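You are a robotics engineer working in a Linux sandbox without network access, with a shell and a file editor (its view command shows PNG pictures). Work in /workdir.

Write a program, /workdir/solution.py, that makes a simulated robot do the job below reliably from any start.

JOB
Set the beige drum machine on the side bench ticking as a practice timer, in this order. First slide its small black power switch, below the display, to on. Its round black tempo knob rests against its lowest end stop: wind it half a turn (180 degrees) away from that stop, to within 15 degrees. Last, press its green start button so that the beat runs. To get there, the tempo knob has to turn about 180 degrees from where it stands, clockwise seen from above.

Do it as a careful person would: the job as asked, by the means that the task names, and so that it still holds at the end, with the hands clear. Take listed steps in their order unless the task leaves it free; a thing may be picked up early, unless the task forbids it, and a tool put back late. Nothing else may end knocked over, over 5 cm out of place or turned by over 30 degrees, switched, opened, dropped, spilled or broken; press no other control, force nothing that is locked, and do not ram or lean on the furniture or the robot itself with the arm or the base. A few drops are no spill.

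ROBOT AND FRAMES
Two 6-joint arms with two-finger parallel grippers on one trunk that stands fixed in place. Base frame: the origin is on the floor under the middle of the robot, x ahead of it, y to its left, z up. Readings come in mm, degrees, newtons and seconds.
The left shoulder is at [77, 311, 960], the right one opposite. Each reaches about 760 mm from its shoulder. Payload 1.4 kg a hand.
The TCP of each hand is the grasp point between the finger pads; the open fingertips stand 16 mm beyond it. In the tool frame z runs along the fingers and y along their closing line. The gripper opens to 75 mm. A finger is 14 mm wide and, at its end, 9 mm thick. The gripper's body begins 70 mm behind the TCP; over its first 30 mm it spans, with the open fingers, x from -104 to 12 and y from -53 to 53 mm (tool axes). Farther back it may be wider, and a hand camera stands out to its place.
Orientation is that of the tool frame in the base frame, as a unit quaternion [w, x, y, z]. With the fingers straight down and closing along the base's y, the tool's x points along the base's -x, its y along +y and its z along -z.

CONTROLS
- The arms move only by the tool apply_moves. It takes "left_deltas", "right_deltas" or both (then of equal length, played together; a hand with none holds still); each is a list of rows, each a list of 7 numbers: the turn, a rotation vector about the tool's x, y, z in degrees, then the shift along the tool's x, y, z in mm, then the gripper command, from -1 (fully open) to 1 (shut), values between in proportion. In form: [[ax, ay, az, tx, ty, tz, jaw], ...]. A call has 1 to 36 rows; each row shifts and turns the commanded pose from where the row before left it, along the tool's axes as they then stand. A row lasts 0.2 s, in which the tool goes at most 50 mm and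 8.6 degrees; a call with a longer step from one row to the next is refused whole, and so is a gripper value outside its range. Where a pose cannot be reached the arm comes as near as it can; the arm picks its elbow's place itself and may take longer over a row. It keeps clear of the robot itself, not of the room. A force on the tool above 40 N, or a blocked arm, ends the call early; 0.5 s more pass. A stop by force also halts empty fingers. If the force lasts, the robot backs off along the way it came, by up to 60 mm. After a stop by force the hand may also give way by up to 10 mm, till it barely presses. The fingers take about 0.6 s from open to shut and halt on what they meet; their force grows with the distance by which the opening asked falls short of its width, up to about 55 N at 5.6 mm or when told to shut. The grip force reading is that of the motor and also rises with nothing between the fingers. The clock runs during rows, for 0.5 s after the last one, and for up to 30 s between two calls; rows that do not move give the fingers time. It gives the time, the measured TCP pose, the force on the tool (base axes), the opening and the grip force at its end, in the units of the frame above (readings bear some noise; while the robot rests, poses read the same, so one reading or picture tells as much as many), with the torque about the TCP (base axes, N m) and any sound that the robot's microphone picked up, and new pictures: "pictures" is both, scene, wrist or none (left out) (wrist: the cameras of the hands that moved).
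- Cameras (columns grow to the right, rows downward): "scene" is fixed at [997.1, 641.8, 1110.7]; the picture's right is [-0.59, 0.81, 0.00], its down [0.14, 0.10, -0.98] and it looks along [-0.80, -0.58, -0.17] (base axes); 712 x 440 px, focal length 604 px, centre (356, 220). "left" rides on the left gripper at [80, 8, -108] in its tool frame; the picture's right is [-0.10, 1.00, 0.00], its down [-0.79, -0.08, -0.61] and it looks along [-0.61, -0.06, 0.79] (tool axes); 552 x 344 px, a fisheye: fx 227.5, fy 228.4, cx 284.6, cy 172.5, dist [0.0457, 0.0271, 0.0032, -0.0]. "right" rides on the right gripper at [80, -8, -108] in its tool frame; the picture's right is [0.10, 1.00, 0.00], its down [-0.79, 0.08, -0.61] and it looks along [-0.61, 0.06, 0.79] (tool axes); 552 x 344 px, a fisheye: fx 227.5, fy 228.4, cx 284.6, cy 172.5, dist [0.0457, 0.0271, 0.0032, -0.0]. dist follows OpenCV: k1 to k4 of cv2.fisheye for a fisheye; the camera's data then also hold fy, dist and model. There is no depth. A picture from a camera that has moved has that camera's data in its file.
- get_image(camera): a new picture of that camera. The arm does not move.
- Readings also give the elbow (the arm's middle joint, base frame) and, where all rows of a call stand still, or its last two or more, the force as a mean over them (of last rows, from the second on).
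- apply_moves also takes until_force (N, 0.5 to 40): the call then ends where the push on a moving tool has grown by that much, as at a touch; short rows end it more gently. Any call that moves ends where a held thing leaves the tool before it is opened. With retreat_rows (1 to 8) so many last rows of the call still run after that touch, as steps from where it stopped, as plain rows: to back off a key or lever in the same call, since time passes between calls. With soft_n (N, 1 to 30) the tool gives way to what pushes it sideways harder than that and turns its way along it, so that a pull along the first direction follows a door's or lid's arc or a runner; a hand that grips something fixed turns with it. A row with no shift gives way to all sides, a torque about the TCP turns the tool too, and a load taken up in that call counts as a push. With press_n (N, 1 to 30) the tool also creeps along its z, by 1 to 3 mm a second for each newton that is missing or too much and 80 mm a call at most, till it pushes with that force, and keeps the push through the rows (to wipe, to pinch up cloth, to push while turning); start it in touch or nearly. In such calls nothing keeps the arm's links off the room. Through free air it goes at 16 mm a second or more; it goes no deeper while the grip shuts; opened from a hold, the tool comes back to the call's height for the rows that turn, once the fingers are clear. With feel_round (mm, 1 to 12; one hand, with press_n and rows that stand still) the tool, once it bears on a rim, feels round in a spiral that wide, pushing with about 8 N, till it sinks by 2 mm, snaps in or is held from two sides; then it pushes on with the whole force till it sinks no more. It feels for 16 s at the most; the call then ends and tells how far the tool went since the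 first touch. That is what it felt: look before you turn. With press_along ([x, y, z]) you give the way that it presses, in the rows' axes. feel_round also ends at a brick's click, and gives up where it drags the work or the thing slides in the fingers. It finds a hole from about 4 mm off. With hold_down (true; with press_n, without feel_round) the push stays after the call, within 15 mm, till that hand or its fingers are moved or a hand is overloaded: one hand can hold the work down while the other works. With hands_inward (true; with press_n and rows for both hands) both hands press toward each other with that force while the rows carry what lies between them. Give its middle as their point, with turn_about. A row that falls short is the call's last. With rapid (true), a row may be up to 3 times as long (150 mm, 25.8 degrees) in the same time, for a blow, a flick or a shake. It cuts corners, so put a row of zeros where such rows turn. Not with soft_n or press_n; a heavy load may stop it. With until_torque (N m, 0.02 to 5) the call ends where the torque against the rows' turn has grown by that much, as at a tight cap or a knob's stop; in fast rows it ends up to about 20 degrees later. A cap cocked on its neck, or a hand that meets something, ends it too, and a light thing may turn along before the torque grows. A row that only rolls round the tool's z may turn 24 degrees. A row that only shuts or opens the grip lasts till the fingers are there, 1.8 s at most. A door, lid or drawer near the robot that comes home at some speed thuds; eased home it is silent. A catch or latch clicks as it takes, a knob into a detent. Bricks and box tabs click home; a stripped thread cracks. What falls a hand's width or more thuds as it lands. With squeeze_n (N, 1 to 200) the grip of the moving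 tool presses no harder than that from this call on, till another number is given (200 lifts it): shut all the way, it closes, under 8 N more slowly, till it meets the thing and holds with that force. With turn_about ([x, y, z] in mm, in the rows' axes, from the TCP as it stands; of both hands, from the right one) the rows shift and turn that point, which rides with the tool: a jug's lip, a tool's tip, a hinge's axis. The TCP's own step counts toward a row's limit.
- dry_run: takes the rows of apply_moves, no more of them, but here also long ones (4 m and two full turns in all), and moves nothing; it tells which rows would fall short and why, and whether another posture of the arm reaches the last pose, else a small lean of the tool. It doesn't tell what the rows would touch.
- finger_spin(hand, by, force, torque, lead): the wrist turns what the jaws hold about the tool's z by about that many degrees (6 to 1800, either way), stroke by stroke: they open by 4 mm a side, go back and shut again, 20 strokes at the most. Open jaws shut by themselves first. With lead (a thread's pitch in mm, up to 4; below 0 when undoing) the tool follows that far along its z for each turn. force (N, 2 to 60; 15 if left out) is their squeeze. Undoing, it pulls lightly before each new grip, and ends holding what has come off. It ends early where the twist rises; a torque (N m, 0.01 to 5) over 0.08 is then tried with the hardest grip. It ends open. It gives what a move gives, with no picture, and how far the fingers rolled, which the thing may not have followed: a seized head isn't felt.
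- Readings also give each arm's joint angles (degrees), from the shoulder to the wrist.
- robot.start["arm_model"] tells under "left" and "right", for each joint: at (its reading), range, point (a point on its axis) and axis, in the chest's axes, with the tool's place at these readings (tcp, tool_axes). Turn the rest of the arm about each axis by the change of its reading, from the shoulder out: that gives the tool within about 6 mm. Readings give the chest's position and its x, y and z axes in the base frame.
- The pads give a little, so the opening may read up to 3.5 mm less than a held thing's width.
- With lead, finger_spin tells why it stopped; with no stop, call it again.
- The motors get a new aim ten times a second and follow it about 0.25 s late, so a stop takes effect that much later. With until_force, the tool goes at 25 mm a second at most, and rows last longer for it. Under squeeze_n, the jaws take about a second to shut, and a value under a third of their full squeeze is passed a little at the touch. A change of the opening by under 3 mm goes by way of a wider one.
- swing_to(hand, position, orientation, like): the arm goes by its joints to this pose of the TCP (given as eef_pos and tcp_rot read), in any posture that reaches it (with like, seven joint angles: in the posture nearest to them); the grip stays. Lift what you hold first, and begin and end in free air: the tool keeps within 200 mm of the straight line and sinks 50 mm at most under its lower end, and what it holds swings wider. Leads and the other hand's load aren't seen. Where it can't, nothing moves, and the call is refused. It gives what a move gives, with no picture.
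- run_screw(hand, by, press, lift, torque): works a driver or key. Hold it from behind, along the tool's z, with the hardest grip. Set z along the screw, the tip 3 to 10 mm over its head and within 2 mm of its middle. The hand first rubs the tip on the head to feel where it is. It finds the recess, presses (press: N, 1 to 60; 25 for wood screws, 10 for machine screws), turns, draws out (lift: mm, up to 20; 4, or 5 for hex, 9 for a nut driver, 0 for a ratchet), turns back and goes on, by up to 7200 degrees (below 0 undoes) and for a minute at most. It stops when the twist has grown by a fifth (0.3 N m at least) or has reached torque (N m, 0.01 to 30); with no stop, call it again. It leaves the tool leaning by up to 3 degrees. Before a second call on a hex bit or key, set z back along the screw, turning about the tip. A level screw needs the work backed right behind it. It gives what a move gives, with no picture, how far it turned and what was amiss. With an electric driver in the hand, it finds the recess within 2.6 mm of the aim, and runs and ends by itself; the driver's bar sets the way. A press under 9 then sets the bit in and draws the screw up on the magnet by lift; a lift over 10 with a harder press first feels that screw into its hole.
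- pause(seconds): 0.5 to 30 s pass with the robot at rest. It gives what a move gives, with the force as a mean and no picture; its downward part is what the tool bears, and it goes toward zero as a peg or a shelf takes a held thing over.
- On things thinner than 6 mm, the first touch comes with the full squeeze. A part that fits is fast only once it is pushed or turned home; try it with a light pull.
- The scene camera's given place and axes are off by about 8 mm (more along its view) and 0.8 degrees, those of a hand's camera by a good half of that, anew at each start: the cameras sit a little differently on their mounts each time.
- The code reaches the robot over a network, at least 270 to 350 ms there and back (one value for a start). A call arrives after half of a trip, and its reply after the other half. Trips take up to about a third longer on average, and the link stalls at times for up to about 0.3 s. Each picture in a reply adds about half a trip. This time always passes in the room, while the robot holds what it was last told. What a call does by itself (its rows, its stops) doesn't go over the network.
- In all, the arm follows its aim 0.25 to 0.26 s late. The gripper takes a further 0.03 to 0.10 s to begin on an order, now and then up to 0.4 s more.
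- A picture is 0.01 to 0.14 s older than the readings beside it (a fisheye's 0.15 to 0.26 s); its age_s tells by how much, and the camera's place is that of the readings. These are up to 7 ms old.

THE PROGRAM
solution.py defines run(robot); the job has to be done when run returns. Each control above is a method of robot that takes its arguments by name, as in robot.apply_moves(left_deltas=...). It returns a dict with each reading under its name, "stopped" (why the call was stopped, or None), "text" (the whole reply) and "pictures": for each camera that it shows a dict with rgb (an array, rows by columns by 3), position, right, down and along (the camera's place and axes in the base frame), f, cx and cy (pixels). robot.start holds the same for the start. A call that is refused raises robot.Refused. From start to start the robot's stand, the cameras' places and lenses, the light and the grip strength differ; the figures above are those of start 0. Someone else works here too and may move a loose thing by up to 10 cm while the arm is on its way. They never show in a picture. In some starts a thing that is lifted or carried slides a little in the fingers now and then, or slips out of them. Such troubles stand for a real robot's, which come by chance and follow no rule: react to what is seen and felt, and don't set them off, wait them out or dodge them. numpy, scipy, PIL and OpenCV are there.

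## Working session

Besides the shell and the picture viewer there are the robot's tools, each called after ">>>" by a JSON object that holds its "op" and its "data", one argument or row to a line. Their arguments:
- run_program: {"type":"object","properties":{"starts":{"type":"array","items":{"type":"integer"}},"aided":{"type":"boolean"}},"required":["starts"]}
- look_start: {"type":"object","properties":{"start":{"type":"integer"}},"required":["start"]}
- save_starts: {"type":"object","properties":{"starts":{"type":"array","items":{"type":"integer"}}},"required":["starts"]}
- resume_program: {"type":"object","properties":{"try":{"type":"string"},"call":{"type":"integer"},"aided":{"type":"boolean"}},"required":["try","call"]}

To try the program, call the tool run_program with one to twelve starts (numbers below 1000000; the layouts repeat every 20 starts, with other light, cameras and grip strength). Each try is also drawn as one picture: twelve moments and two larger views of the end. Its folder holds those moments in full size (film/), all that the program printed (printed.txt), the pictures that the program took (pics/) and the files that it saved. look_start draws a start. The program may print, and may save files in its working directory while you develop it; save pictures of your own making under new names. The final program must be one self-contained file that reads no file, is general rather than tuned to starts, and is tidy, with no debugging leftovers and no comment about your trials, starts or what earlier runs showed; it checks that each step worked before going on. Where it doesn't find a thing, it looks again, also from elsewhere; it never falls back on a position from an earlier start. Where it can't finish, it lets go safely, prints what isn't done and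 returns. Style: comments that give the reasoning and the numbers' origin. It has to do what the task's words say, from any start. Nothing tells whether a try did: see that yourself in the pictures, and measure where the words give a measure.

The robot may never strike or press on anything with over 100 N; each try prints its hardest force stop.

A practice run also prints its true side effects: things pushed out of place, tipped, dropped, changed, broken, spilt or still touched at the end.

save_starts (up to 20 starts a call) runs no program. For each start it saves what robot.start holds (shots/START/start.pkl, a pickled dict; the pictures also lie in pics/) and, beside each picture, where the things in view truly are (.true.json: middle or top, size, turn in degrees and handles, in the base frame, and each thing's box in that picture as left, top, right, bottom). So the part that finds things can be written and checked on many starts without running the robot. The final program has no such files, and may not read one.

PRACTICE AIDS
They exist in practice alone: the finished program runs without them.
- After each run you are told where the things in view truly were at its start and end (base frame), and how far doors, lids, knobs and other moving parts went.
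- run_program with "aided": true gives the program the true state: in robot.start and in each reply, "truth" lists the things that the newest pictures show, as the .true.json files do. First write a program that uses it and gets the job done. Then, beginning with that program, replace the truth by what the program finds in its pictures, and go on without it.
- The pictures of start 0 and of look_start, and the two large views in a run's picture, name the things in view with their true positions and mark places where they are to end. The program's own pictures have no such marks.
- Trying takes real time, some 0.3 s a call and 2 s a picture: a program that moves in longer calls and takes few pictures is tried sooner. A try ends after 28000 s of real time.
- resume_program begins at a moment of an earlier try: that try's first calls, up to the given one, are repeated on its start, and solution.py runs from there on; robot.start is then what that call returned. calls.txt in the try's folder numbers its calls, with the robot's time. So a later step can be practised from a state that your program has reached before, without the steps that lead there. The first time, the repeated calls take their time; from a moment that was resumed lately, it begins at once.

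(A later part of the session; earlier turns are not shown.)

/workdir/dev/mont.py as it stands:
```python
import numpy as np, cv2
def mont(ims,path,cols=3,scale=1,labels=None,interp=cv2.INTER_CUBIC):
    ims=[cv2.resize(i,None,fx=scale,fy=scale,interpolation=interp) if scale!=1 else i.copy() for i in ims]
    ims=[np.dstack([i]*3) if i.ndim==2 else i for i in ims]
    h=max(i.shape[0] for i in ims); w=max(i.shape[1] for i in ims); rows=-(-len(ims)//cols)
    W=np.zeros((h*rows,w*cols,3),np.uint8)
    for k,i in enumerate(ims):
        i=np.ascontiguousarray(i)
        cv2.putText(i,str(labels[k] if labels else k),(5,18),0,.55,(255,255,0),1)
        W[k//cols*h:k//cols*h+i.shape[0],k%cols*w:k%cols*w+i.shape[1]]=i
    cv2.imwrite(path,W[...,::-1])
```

```bash
cd /workdir; ls; ls src dev runs; cat src/p1.py
```

```text
dev
pics
runs
shots
solution.py
src
start0
dev:
a1.py
a2.py
a3.py
a4.py
a5.py
a6.py
a7.py
b1.py
b2.py
b3.py
ba.py
ba1.pkl
fba.py
fing.py
fp.pkl
geo.py
head.py
j.py
j2.py
j3.py
kin.py
mont.py
sol.py
t1.py
track.py
v.py
views1.pkl

runs:
002_start0
003_start1
004_start6
004_start7
004_start8
005_start2
006_start2
007_start2
008_start2
008_start7

src:
dbg.py
p1.py
p2.py
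"""Switch the drum machine on, wind its tempo knob half a turn, start the beat.

The controls are smaller than the error of the arms' readings, so every move
is steered by a hand camera: it sees the panel and its own fingers at once,
which gives the fingertips' place on the panel without the readings.
Lengths are in mm and angles in degrees; a pose is a 4 x 4 matrix.
"""
import cv2
import numpy as np
from scipy.ndimage import gaussian_filter1d, map_coordinates
from scipy.optimize import least_squares
from scipy.spatial.transform import Rotation

# The machine's shape, measured from pictures. Panel frame: the origin is the
# middle of the top face, x runs to the player's right, y away from the player
# and z up. Boxes are (x, y, half width, half depth, height), round parts
# (x, y, radius, height).
PADS = [(x, -36.0, 18.8, 17.9, 3.0) for x in (-69.0, -23.0, 23.0, 69.0)]
DISPLAY = (-44.8, 35.8, 38.9, 9.5, 0.2)
SWITCH = (-78.0, 4.0, 4.35, 3.3, 5.0)  # at OFF
SWITCH_TRAVEL = 11.0  # along +x to ON
KNOB = (42.0, 35.6, 8.5, 12.3)
BUTTON = (80.0, 33.9, 7.85, 2.3)
FACE = (99.0, 64.3)  # half width between the wooden cheeks, half depth

# A finger's outline as its camera sees it, measured from pictures, in tool
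# axes with y counted outward from the pad; both lines start at the tip.
FINGER_BACK = np.array([[5.5, 2.6, 16.0], [5.3, 7.5, -11.0], [5.6, 24.6, -53.0]])
FINGER_PAD = np.array([[-5.6, 0.3, 16.0], [-11.0, -0.65, 6.8], [-57.0, 2.8, -40.1]])
FINGER_END = np.array([5.0, 1.3, 16.0])
FULL_OPENING = 75.0


class Unfinished(Exception):
    """A step cannot be done, or cannot be shown to have worked."""


# ---------------------------------------------------------------- geometry

inv = np.linalg.inv


def pose(rotation, position):
    matrix = np.eye(4)
    matrix[:3, :3], matrix[:3, 3] = rotation, position
    return matrix


def turn(axis, degrees):
    return Rotation.from_euler(axis, degrees, degrees=True).as_matrix()


def nudge(x):
    """The pose of a rotation vector x[:3] and a shift x[3:6]."""
    return pose(Rotation.from_rotvec(x[:3], degrees=True).as_matrix(), x[3:6])


def rotvec(rotation):
    return Rotation.from_matrix(rotation).as_rotvec(degrees=True)


def apply(matrix, points):
    return np.asarray(points) @ matrix[:3, :3].T + matrix[:3, 3]


def wrap(degrees):
    return (degrees + 180.0) % 360.0 - 180.0


def camera_pose(picture):
    axes = np.array([picture["right"], picture["down"], picture["along"]]).T
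    return pose(Rotation.from_matrix(axes).as_matrix(), picture["position"])


def project(picture, view, points):
    """Pixels of points; view is the pose of their frame in the camera's."""
    p = apply(view, points)
    radius = np.hypot(p[..., 0], p[..., 1]) + 1e-9
    angle = np.arctan2(radius, p[..., 2])
    if picture.get("model") == "fisheye":
        spread = angle * np.polyval([*picture["dist"][::-1], 1.0], angle**2)
    else:
        spread = np.tan(np.minimum(angle, 1.5))  # behind the lens: far outside
    focal = [picture["f"], picture.get("fy", picture["f"])]
    return p[..., :2] * (spread / radius)[..., None] * focal + [picture["cx"], picture["cy"]]


def sample(image, pixels, outside=np.nan):
    return map_coordinates(image, [pixels[..., 1], pixels[..., 0]], order=1, cval=outside)


def brightness(picture):
    return picture["rgb"].astype(np.float32) @ np.float32([0.3, 0.5, 0.2])


# ------------------------------------------------- fitting outlines to edges
# An outline is (points, tangents, outward); every part is dark inside and
# brighter outward.


def outline_in_picture(picture, view, outline):
    """An outline's pixels and their unit normals toward the bright side."""
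    points, tangents, outward = outline
    pixels = project(picture, view, points)
    along = project(picture, view, points + 0.5 * tangents) - pixels
    out = project(picture, view, points + 0.5 * outward) - pixels
    normals = along[:, ::-1] * [1, -1]
    normals *= np.sign((normals * out).sum(1, keepdims=True))
    return pixels, normals / (np.linalg.norm(normals, axis=1, keepdims=True) + 1e-9)


def find_edges(image, pixels, normals, reach):
    """The dark-to-bright step within reach px of each pixel, and if it is clear."""
    steps = np.arange(-reach - 2, reach + 2.01, 0.25)
    line = pixels[:, None] + steps[:, None] * normals[:, None]
    across = (normals[:, ::-1] * [1, -1])[:, None]
    profile = np.mean([sample(image, line + k * across) for k in (-0.7, 0, 0.7)], axis=0)
    clear = np.isfinite(profile).all(1)
    profile = np.nan_to_num(profile)
    slope = gaussian_filter1d(profile, 2.4, axis=1, order=1, mode="nearest")
    # Of two like steps, the nearer one is the likelier.
    favoured = slope * np.exp(-0.5 * (steps / (1.2 * reach)) ** 2)
    row, k = np.arange(len(pixels)), favoured[:, 8:-8].argmax(1) + 8
    before, peak, after = slope[row, k - 1], slope[row, k], slope[row, k + 1]
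    vertex = 0.5 * (before - after) / np.minimum(before - 2 * peak + after, -1e-9)
    offset = steps[k] + 0.25 * np.clip(vertex, -2, 2)
    # A true edge is half as bright again outside; shadows are softer than
    # that, and the fisheye's black rim is darker than any part.
    dark, bright = profile[row, k - 7], profile[row, k + 7]
    clear &= (bright > 1.45 * dark + 4) & (dark > 3)
    return pixels + offset[:, None] * normals, clear


def fit_outline(picture, image, view, outline_at, reaches, turn_cost=0.0):
    """Refine a view; give it with the share of the outline that lies on edges."""
    first = view
    for reach in reaches:
        outline = outline_at(view)
        edges, clear = find_edges(image, *outline_in_picture(picture, view, outline), reach)
        if clear.sum() < 20:
            return view, 0.0
        normals = outline_in_picture(picture, view, outline)[1][clear]
        points, edges = outline[0][clear], edges[clear]

        def misfit(x):
            # x[6] is the blur's shift of all edges toward their dark side.
            moved = view @ nudge(x)
            gaps = ((project(picture, moved, points) - edges) * normals).sum(1) + x[6]
            return np.r_[gaps, turn_cost * rotvec(moved[:3, :3] @ first[:3, :3].T), 2 * x[6]]

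        fit = least_squares(misfit, np.zeros(7), loss="cauchy", f_scale=reach / 6, max_nfev=15)
        view = view @ nudge(fit.x)
    return view, (np.abs(fit.fun[:-4]) < 0.7).sum() / len(clear)


# ---------------------------------------------------------------- the panel


def box_rim(x, y, half_x, half_y):
    """Points round a rectangle, 3 mm short of its corners, with their normals."""
    for n, reach, half in (((1, 0), half_x, half_y), ((0, 1), half_y, half_x)):
        for side in (np.array(n), -np.array(n)):
            for s in np.linspace(3 - half, half - 3, int(half // 2)):
                yield (x, y) + reach * side + s * side[::-1], side


def round_rim(x, y, radius):
    for angle in np.radians(np.arange(0, 360, 18)):
        normal = np.array([np.cos(angle), np.sin(angle)])
        yield (x, y) + radius * normal, normal


def panel_edges():
    """Rows (x, y, normal x, normal y, foot, top) of the panel's fixed edges."""
    rows = [(*p, *n, 0, box[4]) for box in PADS + [DISPLAY] for p, n in box_rim(*box[:4])]
    rows += [(*p, *n, 0, part[3]) for part in (KNOB, BUTTON) for p, n in round_rim(*part[:3])]
    # The face's own rim is rounded, so it shows a little below the top.
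    rows += [(x, FACE[1], 0, -1, -0.6, -0.6) for x in np.linspace(-90, 90, 19)]
    rows += [(s * FACE[0], y, -s, 0, -0.9, -0.9) for s in (-1, 1) for y in np.linspace(-55, 55, 12)]
    return np.array(rows)


def panel_sketch():
    """The panel from above at CELL mm a pixel: beige is 1, dark parts are 0."""
    x, y = np.meshgrid(np.arange(-107.5, 108), np.arange(-61.5, 62))
    light = np.abs(x) < FACE[0]
    for box in PADS + [DISPLAY, SWITCH]:
        light &= (np.abs(x - box[0]) > box[2]) | (np.abs(y - box[1]) > box[3])
    for part in (KNOB, BUTTON):
        light &= np.hypot(x - part[0], y - part[1]) > part[2]
    return cv2.resize(np.float32(light), None, fx=1 / CELL, fy=1 / CELL, interpolation=cv2.INTER_AREA)


CELL = 4.0  # half the gap between two pads
PANEL_EDGES = panel_edges()
PANEL_SKETCH = panel_sketch()


def from_above(picture, free, view, shape):
    """The plane z = 0 of a view at CELL mm a pixel, and the part of it that is seen."""
    cells = np.dstack(np.meshgrid(range(shape[1]), range(shape[0]))) - (np.array(shape[::-1]) - 1) / 2
    pixels = project(picture, view, np.dstack([CELL * cells, np.zeros(shape)]))
    # Blur by about half a cell, or near things would be sampled as noise.
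    blur = np.clip(picture["f"] / abs(inv(view)[2, 3]), 0.5, 3.0)
    soft = cv2.GaussianBlur(brightness(picture), (0, 0), blur)
    return sample(soft, pixels, 0.0), sample(free, pixels, 0.0) > 0.99


def detail(image, seen):
    """An image less its mean over about a pad's width; 0 where it is not seen."""
    weight = np.float32(seen)
    mean = cv2.GaussianBlur(image * weight, (0, 0), 4) / (cv2.GaussianBlur(weight, (0, 0), 4) + 1e-6)
    return (image - mean) * weight


def fit_panel(picture, free, view):
    """Refine the panel's view on the free pixels; None if it is not the panel."""
    place, normal, foot, top = np.hsplit(PANEL_EDGES, [2, 4, 5])
    outward = np.c_[normal, np.zeros(len(normal))]

    def outline_at(view):
        # A raised part is outlined by its foot on the side that faces the
        # camera and by its top on the other.
        facing = ((inv(view)[:2, 3] - place) * normal).sum(1, keepdims=True) > 0
        points = np.c_[place, np.where(facing, foot, top)]
        seen = sample(free, project(picture, view, points), 0.0) > 0.99
        return points[seen], np.cross([0, 0, 1], outward[seen]), outward[seen]

    view, share = fit_outline(picture, brightness(picture), view, outline_at, (12, 8, 5, 3, 2, 2))
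    above, seen = from_above(picture, free, view, PANEL_SKETCH.shape)
    # The panel lies level, and the readings are off by 6 degrees or so.
    level = (camera_pose(picture) @ view)[2, 2] > np.cos(np.radians(15))
    fit_panel.last = share, seen.mean(), 0
    if not level or share < 0.6 or seen.mean() < 0.5:
        return None
    # Lettering, grille and shadows are not in the sketch, so it is never perfect.
    likeness = np.corrcoef(above[seen], PANEL_SKETCH[seen])[0, 1]
    fit_panel.last = share, seen.mean(), likeness
    return view if likeness > 0.6 else None


def search_panel(picture, free):
    """The panel's view, wherever it lies level before the robot; or None."""
    camera, size = camera_pose(picture), 240  # a square of cells that holds both arms' reach
    middle = (size - 1) / 2
    sketch = detail(PANEL_SKETCH, np.ones(PANEL_SKETCH.shape))
    sketch_middle = (np.array(sketch.shape[::-1]) - 1) / 2
    # A faint grain keeps blank regions from matching by chance.
    grain = np.float32(np.random.default_rng(0).normal(0, 0.05, (size, size)))
    matches = []
    # A match bears some 5 % in scale and 5 degrees in heading.
    for z in camera[2, 3] - np.geomspace(60, 900, 34):
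        if not 650 < z < 920:  # bench heights, below the shoulders
            continue
        plane = inv(camera) @ pose(np.eye(3), [500, 0, z])
        above, seen = from_above(picture, free, plane, (size, size))
        above = detail(np.log(above + 10), seen)
        for heading in range(0, 360, 8):
            spin = cv2.getRotationMatrix2D((middle, middle), heading, 1)
            turned = cv2.warpAffine(above, spin, (size, size)) + grain
            _, score, _, corner = cv2.minMaxLoc(cv2.matchTemplate(turned, sketch, cv2.TM_CCOEFF_NORMED))
            offset = turn("z", heading) @ [*CELL * (corner + sketch_middle - middle), 0]
            matches.append((score, plane @ pose(turn("z", heading), offset)))
    matches.sort(key=lambda match: -match[0])
    for k,(score, guess) in enumerate(matches[:8]):
        view = fit_panel(picture, free, guess)
        search_panel.last = k, score
        if view is not None:
            return view
    return None


# -------------------------------------------------------------- the fingers


def finger_outline():
    """The outline of both fully open fingers, in tool axes."""
    rows = []
    for line, counts, out in ((FINGER_BACK, (10, 12), 1), (FINGER_PAD, (5, 14), -1)):
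        for a, b, count in zip(line, line[1:], counts):
            tangent = (b - a) / np.linalg.norm(b - a)
            rows += [(a + s * (b - a), tangent, (0, out, 0)) for s in np.linspace(0.15, 0.9, count)]
    rows += [(FINGER_END, (0, 1, 0), (0, 0, 1))] * 2  # alone in fixing the length, so it counts twice
    rows = np.array(rows, float)
    rows[:, 0, 1] += FULL_OPENING / 2
    return tuple(np.concatenate([rows, rows * [1, -1, 1]]).swapaxes(0, 1))


def fit_fingers(pictures, nominal):
    """The tool's true view from its own camera, or None.

    The fingers stand still in these pictures while the room behind them
    changes, so the mean shows them alone. Red less blue sets the grey fingers
    off from the wood as well as from the panel.
    """
    warmth = [np.maximum(p["rgb"] @ np.float32([1, 0, -0.7]), 0) + 4 for p in pictures]
    image, picture, outline = np.mean(warmth, axis=0), pictures[-1], finger_outline()
    # The mount may be off by some 4 mm each way: try shifts of up to three times that.
    span = np.arange(-12, 12.1, 1.5)
    shifts = np.stack(np.meshgrid(span, span, span), -1).reshape(-1, 3)
    pixels = project(picture, nominal, outline[0] + shifts[:, None])
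    step = 2 * outline_in_picture(picture, nominal, outline)[1]
    soft = cv2.GaussianBlur(np.log(image), (0, 0), 1.0)
    contrast = sample(soft, pixels + step, 0.0) - sample(soft, pixels - step, 0.0)
    shift = shifts[np.clip(contrast, -0.1, 0.5).mean(1).argmax()]
    # The mount's turn is within half a degree, so a degree costs a pixel.
    view, share = fit_outline(picture, image, nominal @ pose(np.eye(3), shift), lambda _: outline, (4, 3, 2), 1.0)
    fit_fingers.last = share
    return view if share >= 0.4 else None


def free_pixels(picture, fingers=None, opening=FULL_OPENING):
    """1 where the room shows, 0 on the lens's black rim and within 3 px of a finger."""
    hidden = np.uint8(brightness(picture) < 3)
    if fingers is not None:
        corners = np.vstack([FINGER_BACK, FINGER_PAD[::-1]]) + [0, opening / 2, 0]
        for side in (1, -1):
            cv2.fillPoly(hidden, [np.int32(project(picture, fingers, corners * [1, side, 1]).round())], 1)
    return 1 - np.float32(cv2.dilate(hidden, np.ones((7, 7), np.uint8)))
```

```bash
cd /workdir; cat src/p2.py; echo ------; cat src/dbg.py; echo -----; cat dev/v.py
```

```text
# ------------------------------------------------------ reading the controls


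def switch_slide(picture, view):
    """How far the switch stands from OFF: where a nub-sized patch is darkest."""
    slides = np.arange(-3, SWITCH_TRAVEL + 3.1, 0.25)
    x, y = np.meshgrid(np.linspace(-1, 1, 9) * SWITCH[2], np.linspace(-2, 2, 5))
    patch = np.dstack([x + SWITCH[0], y + SWITCH[1], np.full(x.shape, SWITCH[4] / 2)])
    image = brightness(picture)
    shades = [sample(image, project(picture, view, patch + [s, 0, 0])).mean() for s in slides]
    return slides[np.argmin(shades)]


def pointer_angle(picture, view):
    """The direction of the white line on the knob, anticlockwise from the panel's x."""
    angles = np.arange(360)
    rays = np.linspace(2, 6.5, 10)[:, None] * np.exp(1j * np.radians(angles))
    points = np.dstack([42 + rays.real, 36 + rays.imag, np.full(rays.shape, 13.0)])
    shades = sample(brightness(picture), project(picture, view, points)).mean(0)
    return angles[gaussian_filter1d(shades, 5, mode="wrap").argmax()]


# ------------------------------------------------------------------- the arm

# How far a joint's aim must lead before friction lets it follow: about two
# thirds of the lag that the readings show, shoulder to wrist.
DEAD_BAND = np.array([0.15, 0.55, 0.45, 0.35, 0.25, 0.25])
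ELBOW, WRIST = 2, 3
# The TCP lies 44 mm off the roll axis and 250 mm below the wrist. Leaning out
# by that ratio sets the wrist right over the fingertips, so the hand can turn
# on the spot while the heavy joints rest.
LEAN = 10.0
MOST_LEAN = 42.0  # beyond this the camera comes within 40 mm of the panel
FINGERS_DOWN = np.diag([-1.0, 1.0, -1.0])
# Hand straight ahead of its own shoulder, at the height at which it starts.
PARKED = np.array([0.0, 5.0, 90.0, 85.0, 90.0, 0.0])


def tip_place(tool):
    """Where the fingertips' middle is, with the height of their lowest corner."""
    corners = apply(tool, np.array([FINGER_BACK[0], FINGER_PAD[0]]) * [1, 0, 1])
    return np.r_[corners[:, :2].mean(0), corners[:, 2].min()]


class Arm:
    """One arm, steered joint by joint toward places in the panel's frame."""

    def __init__(self, robot, side):
        self.robot, self.side = robot, side
        model = robot.start["arm_model"][side]
        self.real = np.any(model["axis"], axis=1)  # one of the seven joints is a dummy
        self.rest, self.points, self.axes, limits = (
            np.array(model[key], float)[self.real] for key in ("at", "point", "axis", "range"))
        self.axes /= np.linalg.norm(self.axes, axis=1, keepdims=True)
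        self.low, self.high = limits[:, 0] + 4, limits[:, 1] - 4
        self.low[ELBOW] = 45.0  # a straighter elbow magnifies every error
        self.chest = pose(np.transpose(robot.start["chest axes"]), robot.start["chest position"])
        self.tcp = pose(Rotation.from_matrix(np.transpose(model["tool_axes"])).as_matrix(), model["tcp"])
        self.shoulder = apply(self.chest, self.points[0])
        self.take(robot.start)
        self.aim = self.joints  # the joint angles last commanded
        self.opening = FULL_OPENING  # the opening last commanded
        self.offsets = np.zeros(6)  # true joint angles less their readings
        self.panel = None  # its pose in the base frame, as this arm has it
        self.fingers = None  # the tool's view from the hand camera
        self.open_pictures = [robot.start["pictures"][side]]
        self.picture = self.view = None

    def take(self, reply):
        self.reply = reply
        self.joints = np.array(reply[self.side + "_joint angles"])[self.real]
        self.width = reply[self.side + "_gripper_width"]

    def forward(self, joints):
        """The tool's pose in the base frame at these joint angles."""
        turns = Rotation.from_rotvec(self.axes * (joints - self.rest)[:, None], degrees=True).as_matrix()
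        chain = self.chest
        for rotation, point in zip(turns, self.points):
            chain = chain @ pose(rotation, point - rotation @ point)
        return chain @ self.tcp

    def tool(self, joints=None):
        """The tool's pose in the panel's frame."""
        return inv(self.panel) @ self.forward((self.joints if joints is None else joints) + self.offsets)

    def tip(self):
        return tip_place(self.tool())

    def heading(self):
        """Where the hand faces on the panel: at right angles to its closing line."""
        line = self.tool()[:2, 1]
        return np.degrees(np.arctan2(-line[0], line[1]))

    def bearing(self, point):
        """The heading from the shoulder to a point: the wrist is straight there."""
        way = point[:2] - apply(inv(self.panel), [*self.shoulder[:2], self.panel[2, 3]])[:2]
        return np.degrees(np.arctan2(way[1], way[0]))

    def solve(self, point, heading, steady=False, start=None):
        """Joint angles that set the tip there, with the closing line level.

        The hand leans farther out where the reach needs it. With steady, the
        elbow rests and the lean gives instead: the fewer joints a small move
        needs, the less their friction spoils it.
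        """
        start = self.joints if start is None else start
        wanted = turn("z", heading) @ turn("y", -LEAN) @ FINGERS_DOWN
        low, high = np.minimum(self.low, start - 1e-3), np.maximum(self.high, start + 1e-3)

        def misfit(joints):
            tool = self.tool(joints)
            twist = rotvec(wanted.T @ tool[:3, :3]) * [5, 0.2, 5]
            return np.r_[5 * (tip_place(tool) - point), twist, 10 * steady * (joints - start)[ELBOW]]

        joints = least_squares(misfit, start, bounds=(low, high)).x
        tool = self.tool(joints)
        if np.linalg.norm(tip_place(tool) - point) > 1 or -tool[2, 2] < np.cos(np.radians(MOST_LEAN)):
            raise Unfinished(f"the {self.side} arm cannot reach there")
        return joints

    def move(self, goals=(), opening=None, pace=20.0, pictures="wrist", **options):
        """Go through joint goals at pace mm a row, then rest till all is still."""
        if opening is not None:
            self.opening = opening
        at, aim, poses = self.joints, self.aim, [self.forward(self.aim)]
        for goal in goals:
            # A joint that is to move is led by its dead band, or by the lag it
            # already has; the cap keeps a blocked joint from winding up.
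            way, moving = np.sign(goal - at), np.abs(goal - at) > DEAD_BAND / 6
            lead = np.clip(way * (aim - at), DEAD_BAND, 3.5 * DEAD_BAND)
            last, aim, at = aim, np.where(moving, goal + way * lead, aim), np.where(moving, goal, at)
            path = [self.forward(joints) for joints in np.linspace(last, aim, 9)]
            steps = [inv(a) @ b for a, b in zip(path, path[1:])]
            # A row may turn 8.6 degrees; small paces turn more slowly too.
            longest = max(max(np.linalg.norm(s[:3, 3]) / pace, np.linalg.norm(rotvec(s[:3, :3])) / min(pace, 7)) for s in steps)
            poses += [self.forward(joints) for joints in np.linspace(last, aim, int(8 * longest) + 2)[1:]]
        # The arm trails by 0.25 s and a picture is up to 0.26 s old.
        poses += [poses[-1]] * 3
        jaw = 1 - 2 * self.opening / FULL_OPENING
        steps = [inv(a) @ b for a, b in zip(poses, poses[1:])]
        rows = [[*map(float, rotvec(s[:3, :3])), *map(float, s[:3, 3]), jaw] for s in steps]
        self.aim = aim
        while rows:
            batch, rows = rows[:36], rows[36:]
            self.take(self.robot.apply_moves(
                **{self.side + "_deltas": batch}, pictures="none" if rows else pictures, **options))
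            if self.reply["stopped"]:
                self.aim = self.joints
                raise Unfinished(f"the {self.side} arm was stopped: {self.reply['stopped']}")

    def see(self):
        """Place the panel, and so the tip on it, from the last reply's picture."""
        picture = self.reply["pictures"][self.side]
        if self.opening == FULL_OPENING:
            self.open_pictures.append(picture)
            fingers = fit_fingers(self.open_pictures, inv(camera_pose(picture)) @ self.forward(self.joints))
            self.fingers = self.fingers if fingers is None else fingers
        if self.fingers is None:
            raise Unfinished(f"the {self.side} camera does not make out its fingers")
        free = free_pixels(picture, self.fingers, self.width)
        view = fit_panel(picture, free, self.fingers @ inv(self.tool()))
        view = search_panel(picture, free) if view is None else view
        if view is None:
            raise Unfinished(f"the {self.side} camera lost the drum machine")
        self.picture, self.view = picture, view
        self.panel = self.forward(self.joints + self.offsets) @ inv(self.fingers) @ view

    def go(self, point, heading, steady=False, **options):
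        self.move([self.solve(point, heading, steady)], **options)
        self.see()

    def settle(self, point, heading, aside, below, above):
        """Correct by sight till the tip is within these bounds of the point."""
        for _ in range(12):
            miss = self.tip() - point
            if np.hypot(*miss[:2]) > 15:
                raise Unfinished("the drum machine is no longer under the hand")
            if np.hypot(*miss[:2]) <= aside and -below <= miss[2] <= above and abs(wrap(self.heading() - heading)) < 4:
                return
            # A height that will do is left alone: the shoulder moves in jerks.
            height = point[2] + (miss[2] if -below / 2 <= miss[2] <= above / 2 else 0)
            self.go([*point[:2], height], heading, steady=True, pace=4)
        raise Unfinished(f"the {self.side} hand does not settle on its place")

    def hover(self, point, heading, opening):
        """Come from anywhere to 25 mm over a point: twice the knob's height."""
        # Before it has seen the panel itself, an arm may be 40 mm off.
        self.rise(60)
        if self.tip()[2] > 130:
            back = turn("z", heading) @ [-45, 0, 0]
            self.go(np.r_[point[:2], 115] + back, heading, opening=FULL_OPENING)
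        for _ in range(4):
            self.go([*point[:2], 55], heading)
            if np.hypot(*(self.tip() - point)[:2]) < 15:
                break
        self.go([*point[:2], 25], heading, opening=opening, pace=10)
        self.settle(np.r_[point[:2], 25], heading, 3, 7, 7)

    def rise(self, height):
        """Draw the hand back along its fingers till the tip is that high."""
        tool = self.tool()
        short = height - tip_place(tool)[2]
        if short > 10:
            self.move([self.solve(tip_place(tool) + short * tool[:3, 2] / tool[2, 2], self.heading())], pace=10, pictures="none")

    def park(self):
        if self.panel is not None:
            self.rise(70)
        if np.abs(self.joints - PARKED).max() > 3:
            self.move([PARKED], opening=FULL_OPENING, pace=30, pictures="none")

    def learn_offsets(self, point, headings):
        """Fit the joints' offsets to what the camera sees at these headings.

        They reach 6 degrees, which would swing the tip 5 mm off its spot
        during a stroke and drag the machine along.
        """
        sights = []
        for heading in headings:
            self.go(point, heading, steady=True)
            sights.append((self.joints, self.tool()))

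        def misfit(x):
            base = inv(self.panel @ nudge(x[6:]))
            gaps = [inv(tool) @ base @ self.forward(joints + x[:6]) for joints, tool in sights]
            # The camera is good to 0.5 mm and 0.25 degrees; offsets are some 3 degrees.
            return np.r_[np.ravel([[*gap[:3, 3] / 0.5, *rotvec(gap[:3, :3]) / 0.25] for gap in gaps]), x[:6] / 3]

        fit = least_squares(misfit, np.r_[self.offsets, np.zeros(6)])
        self.fit = fit
        self.offsets = fit.x[:6]
        self.panel = self.forward(self.joints + self.offsets) @ inv(sights[-1][1])


# ------------------------------------------------------------------- the job


class Job:
    def __init__(self, robot):
        self.robot = robot
        self.arms = [Arm(robot, side) for side in ("left", "right")]
        self.working = None  # the arm that is at the machine
        self.panel = None  # where the machine was seen last
        self.stop_angle = None  # the pointer's direction at the knob's stop

    def look_round(self, pictures):
        for picture in pictures:
            view = search_panel(picture, free_pixels(picture))
            if view is not None:
                panel = camera_pose(picture) @ view
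                self.panel = pose(turn("z", np.degrees(np.arctan2(panel[1, 0], panel[0, 0]))), panel[:3, 3])
                return True
        return False

    def arm_for(self, control):
        """The arm whose shoulder is nearest to a control, with the other out of its way."""
        if self.working is not None:
            self.panel = self.working.panel
        place = apply(self.panel, [*control[:2], 0])
        arm, other = sorted(self.arms, key=lambda arm: np.linalg.norm((arm.shoulder - place)[:2]))
        other.park()
        arm.panel, self.working = self.panel, arm
        return arm

    def switch_on(self):
        arm = self.arm_for(SWITCH)
        point = np.array([SWITCH[0] + SWITCH_TRAVEL + 1.0, SWITCH[1] + 1, 0.0])
        heading = 90 if abs(wrap(arm.bearing(point) - 90)) < 90 else -90
        arm.hover(point, heading, 46)
        print("slide", switch_slide(arm.picture, arm.view))
        arm.settle(point + [0, 0, 9], heading, 2, 3, 4)
        arm.settle(point + [0, 0, -1], heading, 2, 3, 2.5)
        for opening in (34, 26, 18, 12, 7):
            arm.move(opening=opening, squeeze_n=12)
            arm.see()
        arm.move(opening=40)
        arm.see()
        print("slide", switch_slide(arm.picture, arm.view))

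    def wind_knob(self):
        arm = self.arm_for(KNOB)
        point = np.array([KNOB[0], KNOB[1], 3.0])
        middle = arm.bearing(point)
        arm.hover(point, middle, 40)
        arm.learn_offsets(point + [0, 0, 25], middle + np.array([0, -30, 30]))
        self.stop_angle = pointer_angle(arm.picture, arm.view)
        arm.settle(point + [0, 0, 18], middle + 30, 2, 4, 4)
        for _ in range(5):
            wound = (self.stop_angle - pointer_angle(arm.picture, arm.view) + 45) % 360 - 45
            print("wound", wound)
            if abs(180 - wound) < 5:
                return
            stroke = np.clip(180 - wound, -60, 60)
            self.swivel(arm, point, middle + stroke / 2)
            arm.see()
            arm.settle(point, middle + stroke / 2, 1.5, 2, 2.5)
            arm.move(opening=0, squeeze_n=15)
            arm.move()
            arm.see()
            self.swivel(arm, arm.tip(), arm.heading() - stroke)
            arm.see()
            arm.move(opening=36)
            arm.see()

    def swivel(self, arm, point, heading):
        now, goals = arm.heading(), [arm.joints]
        point = np.r_[point[:2], arm.tip()[2]]
        for step in np.linspace(now, now + wrap(heading - now), 5)[1:]:
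            goals.append(arm.solve(point, step, True, goals[-1]))
        arm.move(goals[1:], pace=5)

    def start_beat(self):
        arm = self.arm_for(BUTTON)
        point = np.array([BUTTON[0], BUTTON[1] + 2, BUTTON[3]])
        heading = arm.bearing(point)
        arm.hover(point, heading, 0)
        arm.settle(point + [0, 0, 8], heading, 2, 3, 3)
        for depth in (2, 0, -2, -4, -6, -6):
            arm.go(point + [0, 0, depth], heading, True, pace=3)
        arm.rise(40)
        for _ in range(4):
            arm.move()
            arm.see()


def run(robot):
    job = Job(robot)
    try:
        if not job.look_round([robot.start["pictures"][name] for name in ("right", "left", "scene")]):
            raise Unfinished("the drum machine was not found")
        job.switch_on()
        job.wind_knob()
        job.start_beat()
    except Unfinished as why:
        print("Not done:", why)
    for arm in job.arms:
        arm.park()
------


# ======== development harness ========
import pickle, sys, traceback, time
np.set_printoptions(precision=1, suppress=True, linewidth=220, sign=' ')
_LOG = []
_SEEN = set()
class _Proxy:
    def __init__(s, r): s.r = r; s.start = r.start; s.Refused = r.Refused; _LOG.append(dict(reply=r.start))
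    def __getattr__(s, n):
        f = getattr(s.r, n)
        def g(*a, **k):
            r = f(*a, **k); _LOG.append(dict(name=n, args=k, reply=r))
            for l in r['text'].split('\n'):
                if not l.startswith(('left', 'right', 'chest', 'time_s', 'truth')): print('   TEXT', len(_LOG) - 1, l[:200])
            return r
        return g
def _truth(r):
    t = {x['name']: x for x in r.get('truth') or []}
    o = [f"{k[:2]}={t[n]['now']}" for k, n in (('sw', 'drum machine power switch'), ('kn', 'tempo knob'), ('bt', 'start button')) if n in t]
    if 'drum machine' in t: o.append(f"M={t['drum machine']['centre']} {t['drum machine']['yaw']}".replace('.0', ''))
    return ' '.join(o)
_see = Arm.see
def see(s):
    _see(s)
    T = s.tool(); r = s.reply
    _LOG[-1].update(side=s.side, view=s.view, fingers=s.fingers, tool=T, aim=s.aim, joints=s.joints, offsets=s.offsets)
    print(len(_LOG) - 1, s.side[0], 't%.0f' % r['time_s'], 'tip', s.tip(), 'hd %.1f lean %.1f roll %.1f' % (s.heading(), np.degrees(np.arccos(-T[2, 2])), np.degrees(T[2, 1])), 'w %.1f' % s.width,
          'lag', s.aim - s.joints, 'F', np.array(r[s.side + '_wrist_force']), _truth(r))
Arm.see = see
_lo = Arm.learn_offsets
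def lo(s, *a):
    _lo(s, *a); print('offsets', s.offsets)
Arm.learn_offsets = lo
_run = run
def run(robot):
    try: _run(_Proxy(robot))
    except Exception: traceback.print_exc(file=sys.stdout)
    pickle.dump(_LOG, open('log.pkl', 'wb'))
-----
import sys,pickle
sys.path.insert(0,'src'); sys.path.insert(0,'dev')
from p1 import *
from mont import mont
def load(run): return pickle.load(open(f'runs/{run}/log.pkl','rb'))
def pic(e): return e['reply']['pictures'][e['side']]
def rect(e,box=(-105,105,-15,68),z=0,s=3):
    X,Y=np.meshgrid(np.arange(box[0],box[1],1/s),np.arange(box[3],box[2],-1/s))
    uv=project(pic(e),e['view'],np.dstack([X,Y,0*X+z])).astype(np.float32)
    return cv2.remap(pic(e)['rgb'],uv[...,0],uv[...,1],cv2.INTER_CUBIC)
if __name__=='__main__':
    L=load(sys.argv[1]); I=[int(a) for a in sys.argv[2:]]
    mont([rect(L[i]) for i in I],'pics/m1.png',3,1,I)
    mont([pic(L[i])['rgb'] for i in I],'pics/m2.png',3,1,I)
```

```bash
cd /workdir; diff <(cat src/p1.py src/p2.py) solution.py | head -120; cat runs/008_start7/printed.txt | cut -c1-220 | head -80; cat dev/mont.py
```

```text
658a659,690
> 
> import pickle
> np.set_printoptions(precision=1, suppress=True, linewidth=220, sign=' ',floatmode='fixed')
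> def run(robot):
>     a=Arm(robot,'right')
>     Arm(robot,'left').move([PARKED],pictures='none')
>     rng=np.random.default_rng(1); D=[]
>     for x in (510,460,410):
>         a.panel=pose(turn('z',-90),[x,0,785])
>         P=np.array([42,36,45.]); hd=a.bearing(P)
>         a.move([a.solve(P+[0,0,30],hd)],pictures='none')
>         a.move([a.solve(P,hd)],pictures='none')
>         print(a.joints,np.degrees(np.arccos(-a.tool()[2,2])))
>         C=a.forward(a.aim); R=C[:3,:3]; A=a.panel[:3,:3]@turn('z',hd)   # radial, lateral, up
>         def go(d,hook,n):
>             hook=np.array(hook,float)
>             rows=[R.T@A@(d+hook)/2]*2+[np.zeros(3)]+[-R.T@A@hook/n]*n
>             rows=[[0,0,0,*map(float,r),-1] for r in rows+[np.zeros(3)]*2]
>             a.take(robot.apply_moves(right_deltas=rows,pictures='none')); C[:3,3]+=A@d
>             if 'reach' in a.reply['text']: print('REACH')
>             return A.T@(np.array(a.reply['right_eef_pos'])-C[:3,3])
>         home=C[:3,3].copy()
>         for name,(hook,n) in dict(in2=((5,3,5),2),in5=((5,3,5),5),inbig=((7,4,10),5),out=((-7,4,16),5),down=((0,4,18),5)).items():
>             E=[]
>             for k in range(11):
>                 tgt=home+A@(rng.uniform(-1,1,3)*[3,3,5])
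>                 d=A.T@(tgt-C[:3,3]); e=go(d,hook,n); E.append(e); D.append((x,name,d,e,C.copy(),a.joints))
>             E=np.array(E[1:])
>             print(x,name,'mean',np.mean(E,0),'sd',np.std(E,0),'max',np.abs(E-np.mean(E,0)).max(0))
>         go(A.T@(home-C[:3,3]),(0,0,0),1)
>     pickle.dump((robot.start,D),open('d.pkl','wb'))
>     a.move([PARKED],pictures='none')
[ 28.1  59.5  45.0  54.2  90.2   0.2] 21.306993597066466
510 in2 mean [-1.0  1.5 -5.3] sd [ 0.6  0.8  2.3] max [ 0.8  1.2  3.5]
510 in5 mean [-0.8  1.2 -6.0] sd [ 0.6  0.9  2.2] max [ 0.8  1.2  3.1]
510 inbig mean [-1.1  1.0 -9.4] sd [ 0.5  0.8  0.6] max [ 0.9  1.4  1.5]
510 out mean [ 0.5  0.7  3.2] sd [ 0.7  0.8  0.8] max [ 1.3  1.3  1.5]
510 down mean [ 2.4 -0.3 -0.0] sd [ 1.3  0.7  3.4] max [ 3.0  1.4  7.5]
[30.6 59.4 45.1 63.1 89.9 -0.1] 12.406486104796231
460 in2 mean [ -1.4  -2.0 -10.0] sd [ 0.8  0.8  1.8] max [ 1.3  1.4  2.9]
460 in5 mean [-1.7 -1.4 -8.7] sd [ 0.7  0.9  2.8] max [ 1.3  1.3  4.4]
460 inbig mean [ -3.8  -0.8 -13.4] sd [ 0.3  0.9  0.9] max [ 0.6  1.3  2.4]
460 out mean [-5.0  0.1 -2.8] sd [ 0.7  0.8  0.6] max [ 1.2  1.8  1.3]
460 down mean [-2.9  2.3 -4.5] sd [ 0.9  1.0  3.5] max [ 1.6  1.6  5.8]
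[ 33.9  46.8  69.2  53.5  90.1   0.3] 10.506569345888709
410 in2 mean [-3.4  2.9 -8.0] sd [ 0.9  0.7  2.7] max [ 1.8  1.8  4.5]
410 in5 mean [-1.9  3.8 -7.2] sd [ 1.1  0.6  2.6] max [ 2.0  1.3  3.9]
410 inbig mean [-2.1  4.7 -7.5] sd [ 0.7  0.7  2.3] max [ 1.4  1.4  4.5]
410 out mean [-2.6  5.4  0.4] sd [ 0.7  0.7  0.4] max [ 1.4  1.3  1.0]
410 down mean [ 0.9  6.6  2.1] sd [ 0.8  0.5  2.8] max [ 1.3  0.8  3.6]
import numpy as np, cv2
def mont(ims,path,cols=3,scale=1,labels=None,interp=cv2.INTER_CUBIC):
    ims=[cv2.resize(i,None,fx=scale,fy=scale,interpolation=interp) if scale!=1 else i.copy() for i in ims]
    ims=[np.dstack([i]*3) if i.ndim==2 else i for i in ims]
    h=max(i.shape[0] for i in ims); w=max(i.shape[1] for i in ims); rows=-(-len(ims)//cols)
    W=np.zeros((h*rows,w*cols,3),np.uint8)
    for k,i in enumerate(ims):
        i=np.ascontiguousarray(i)
        cv2.putText(i,str(labels[k] if labels else k),(5,18),0,.55,(255,255,0),1)
        W[k//cols*h:k//cols*h+i.shape[0],k%cols*w:k%cols*w+i.shape[1]]=i
    cv2.imwrite(path,W[...,::-1])
```

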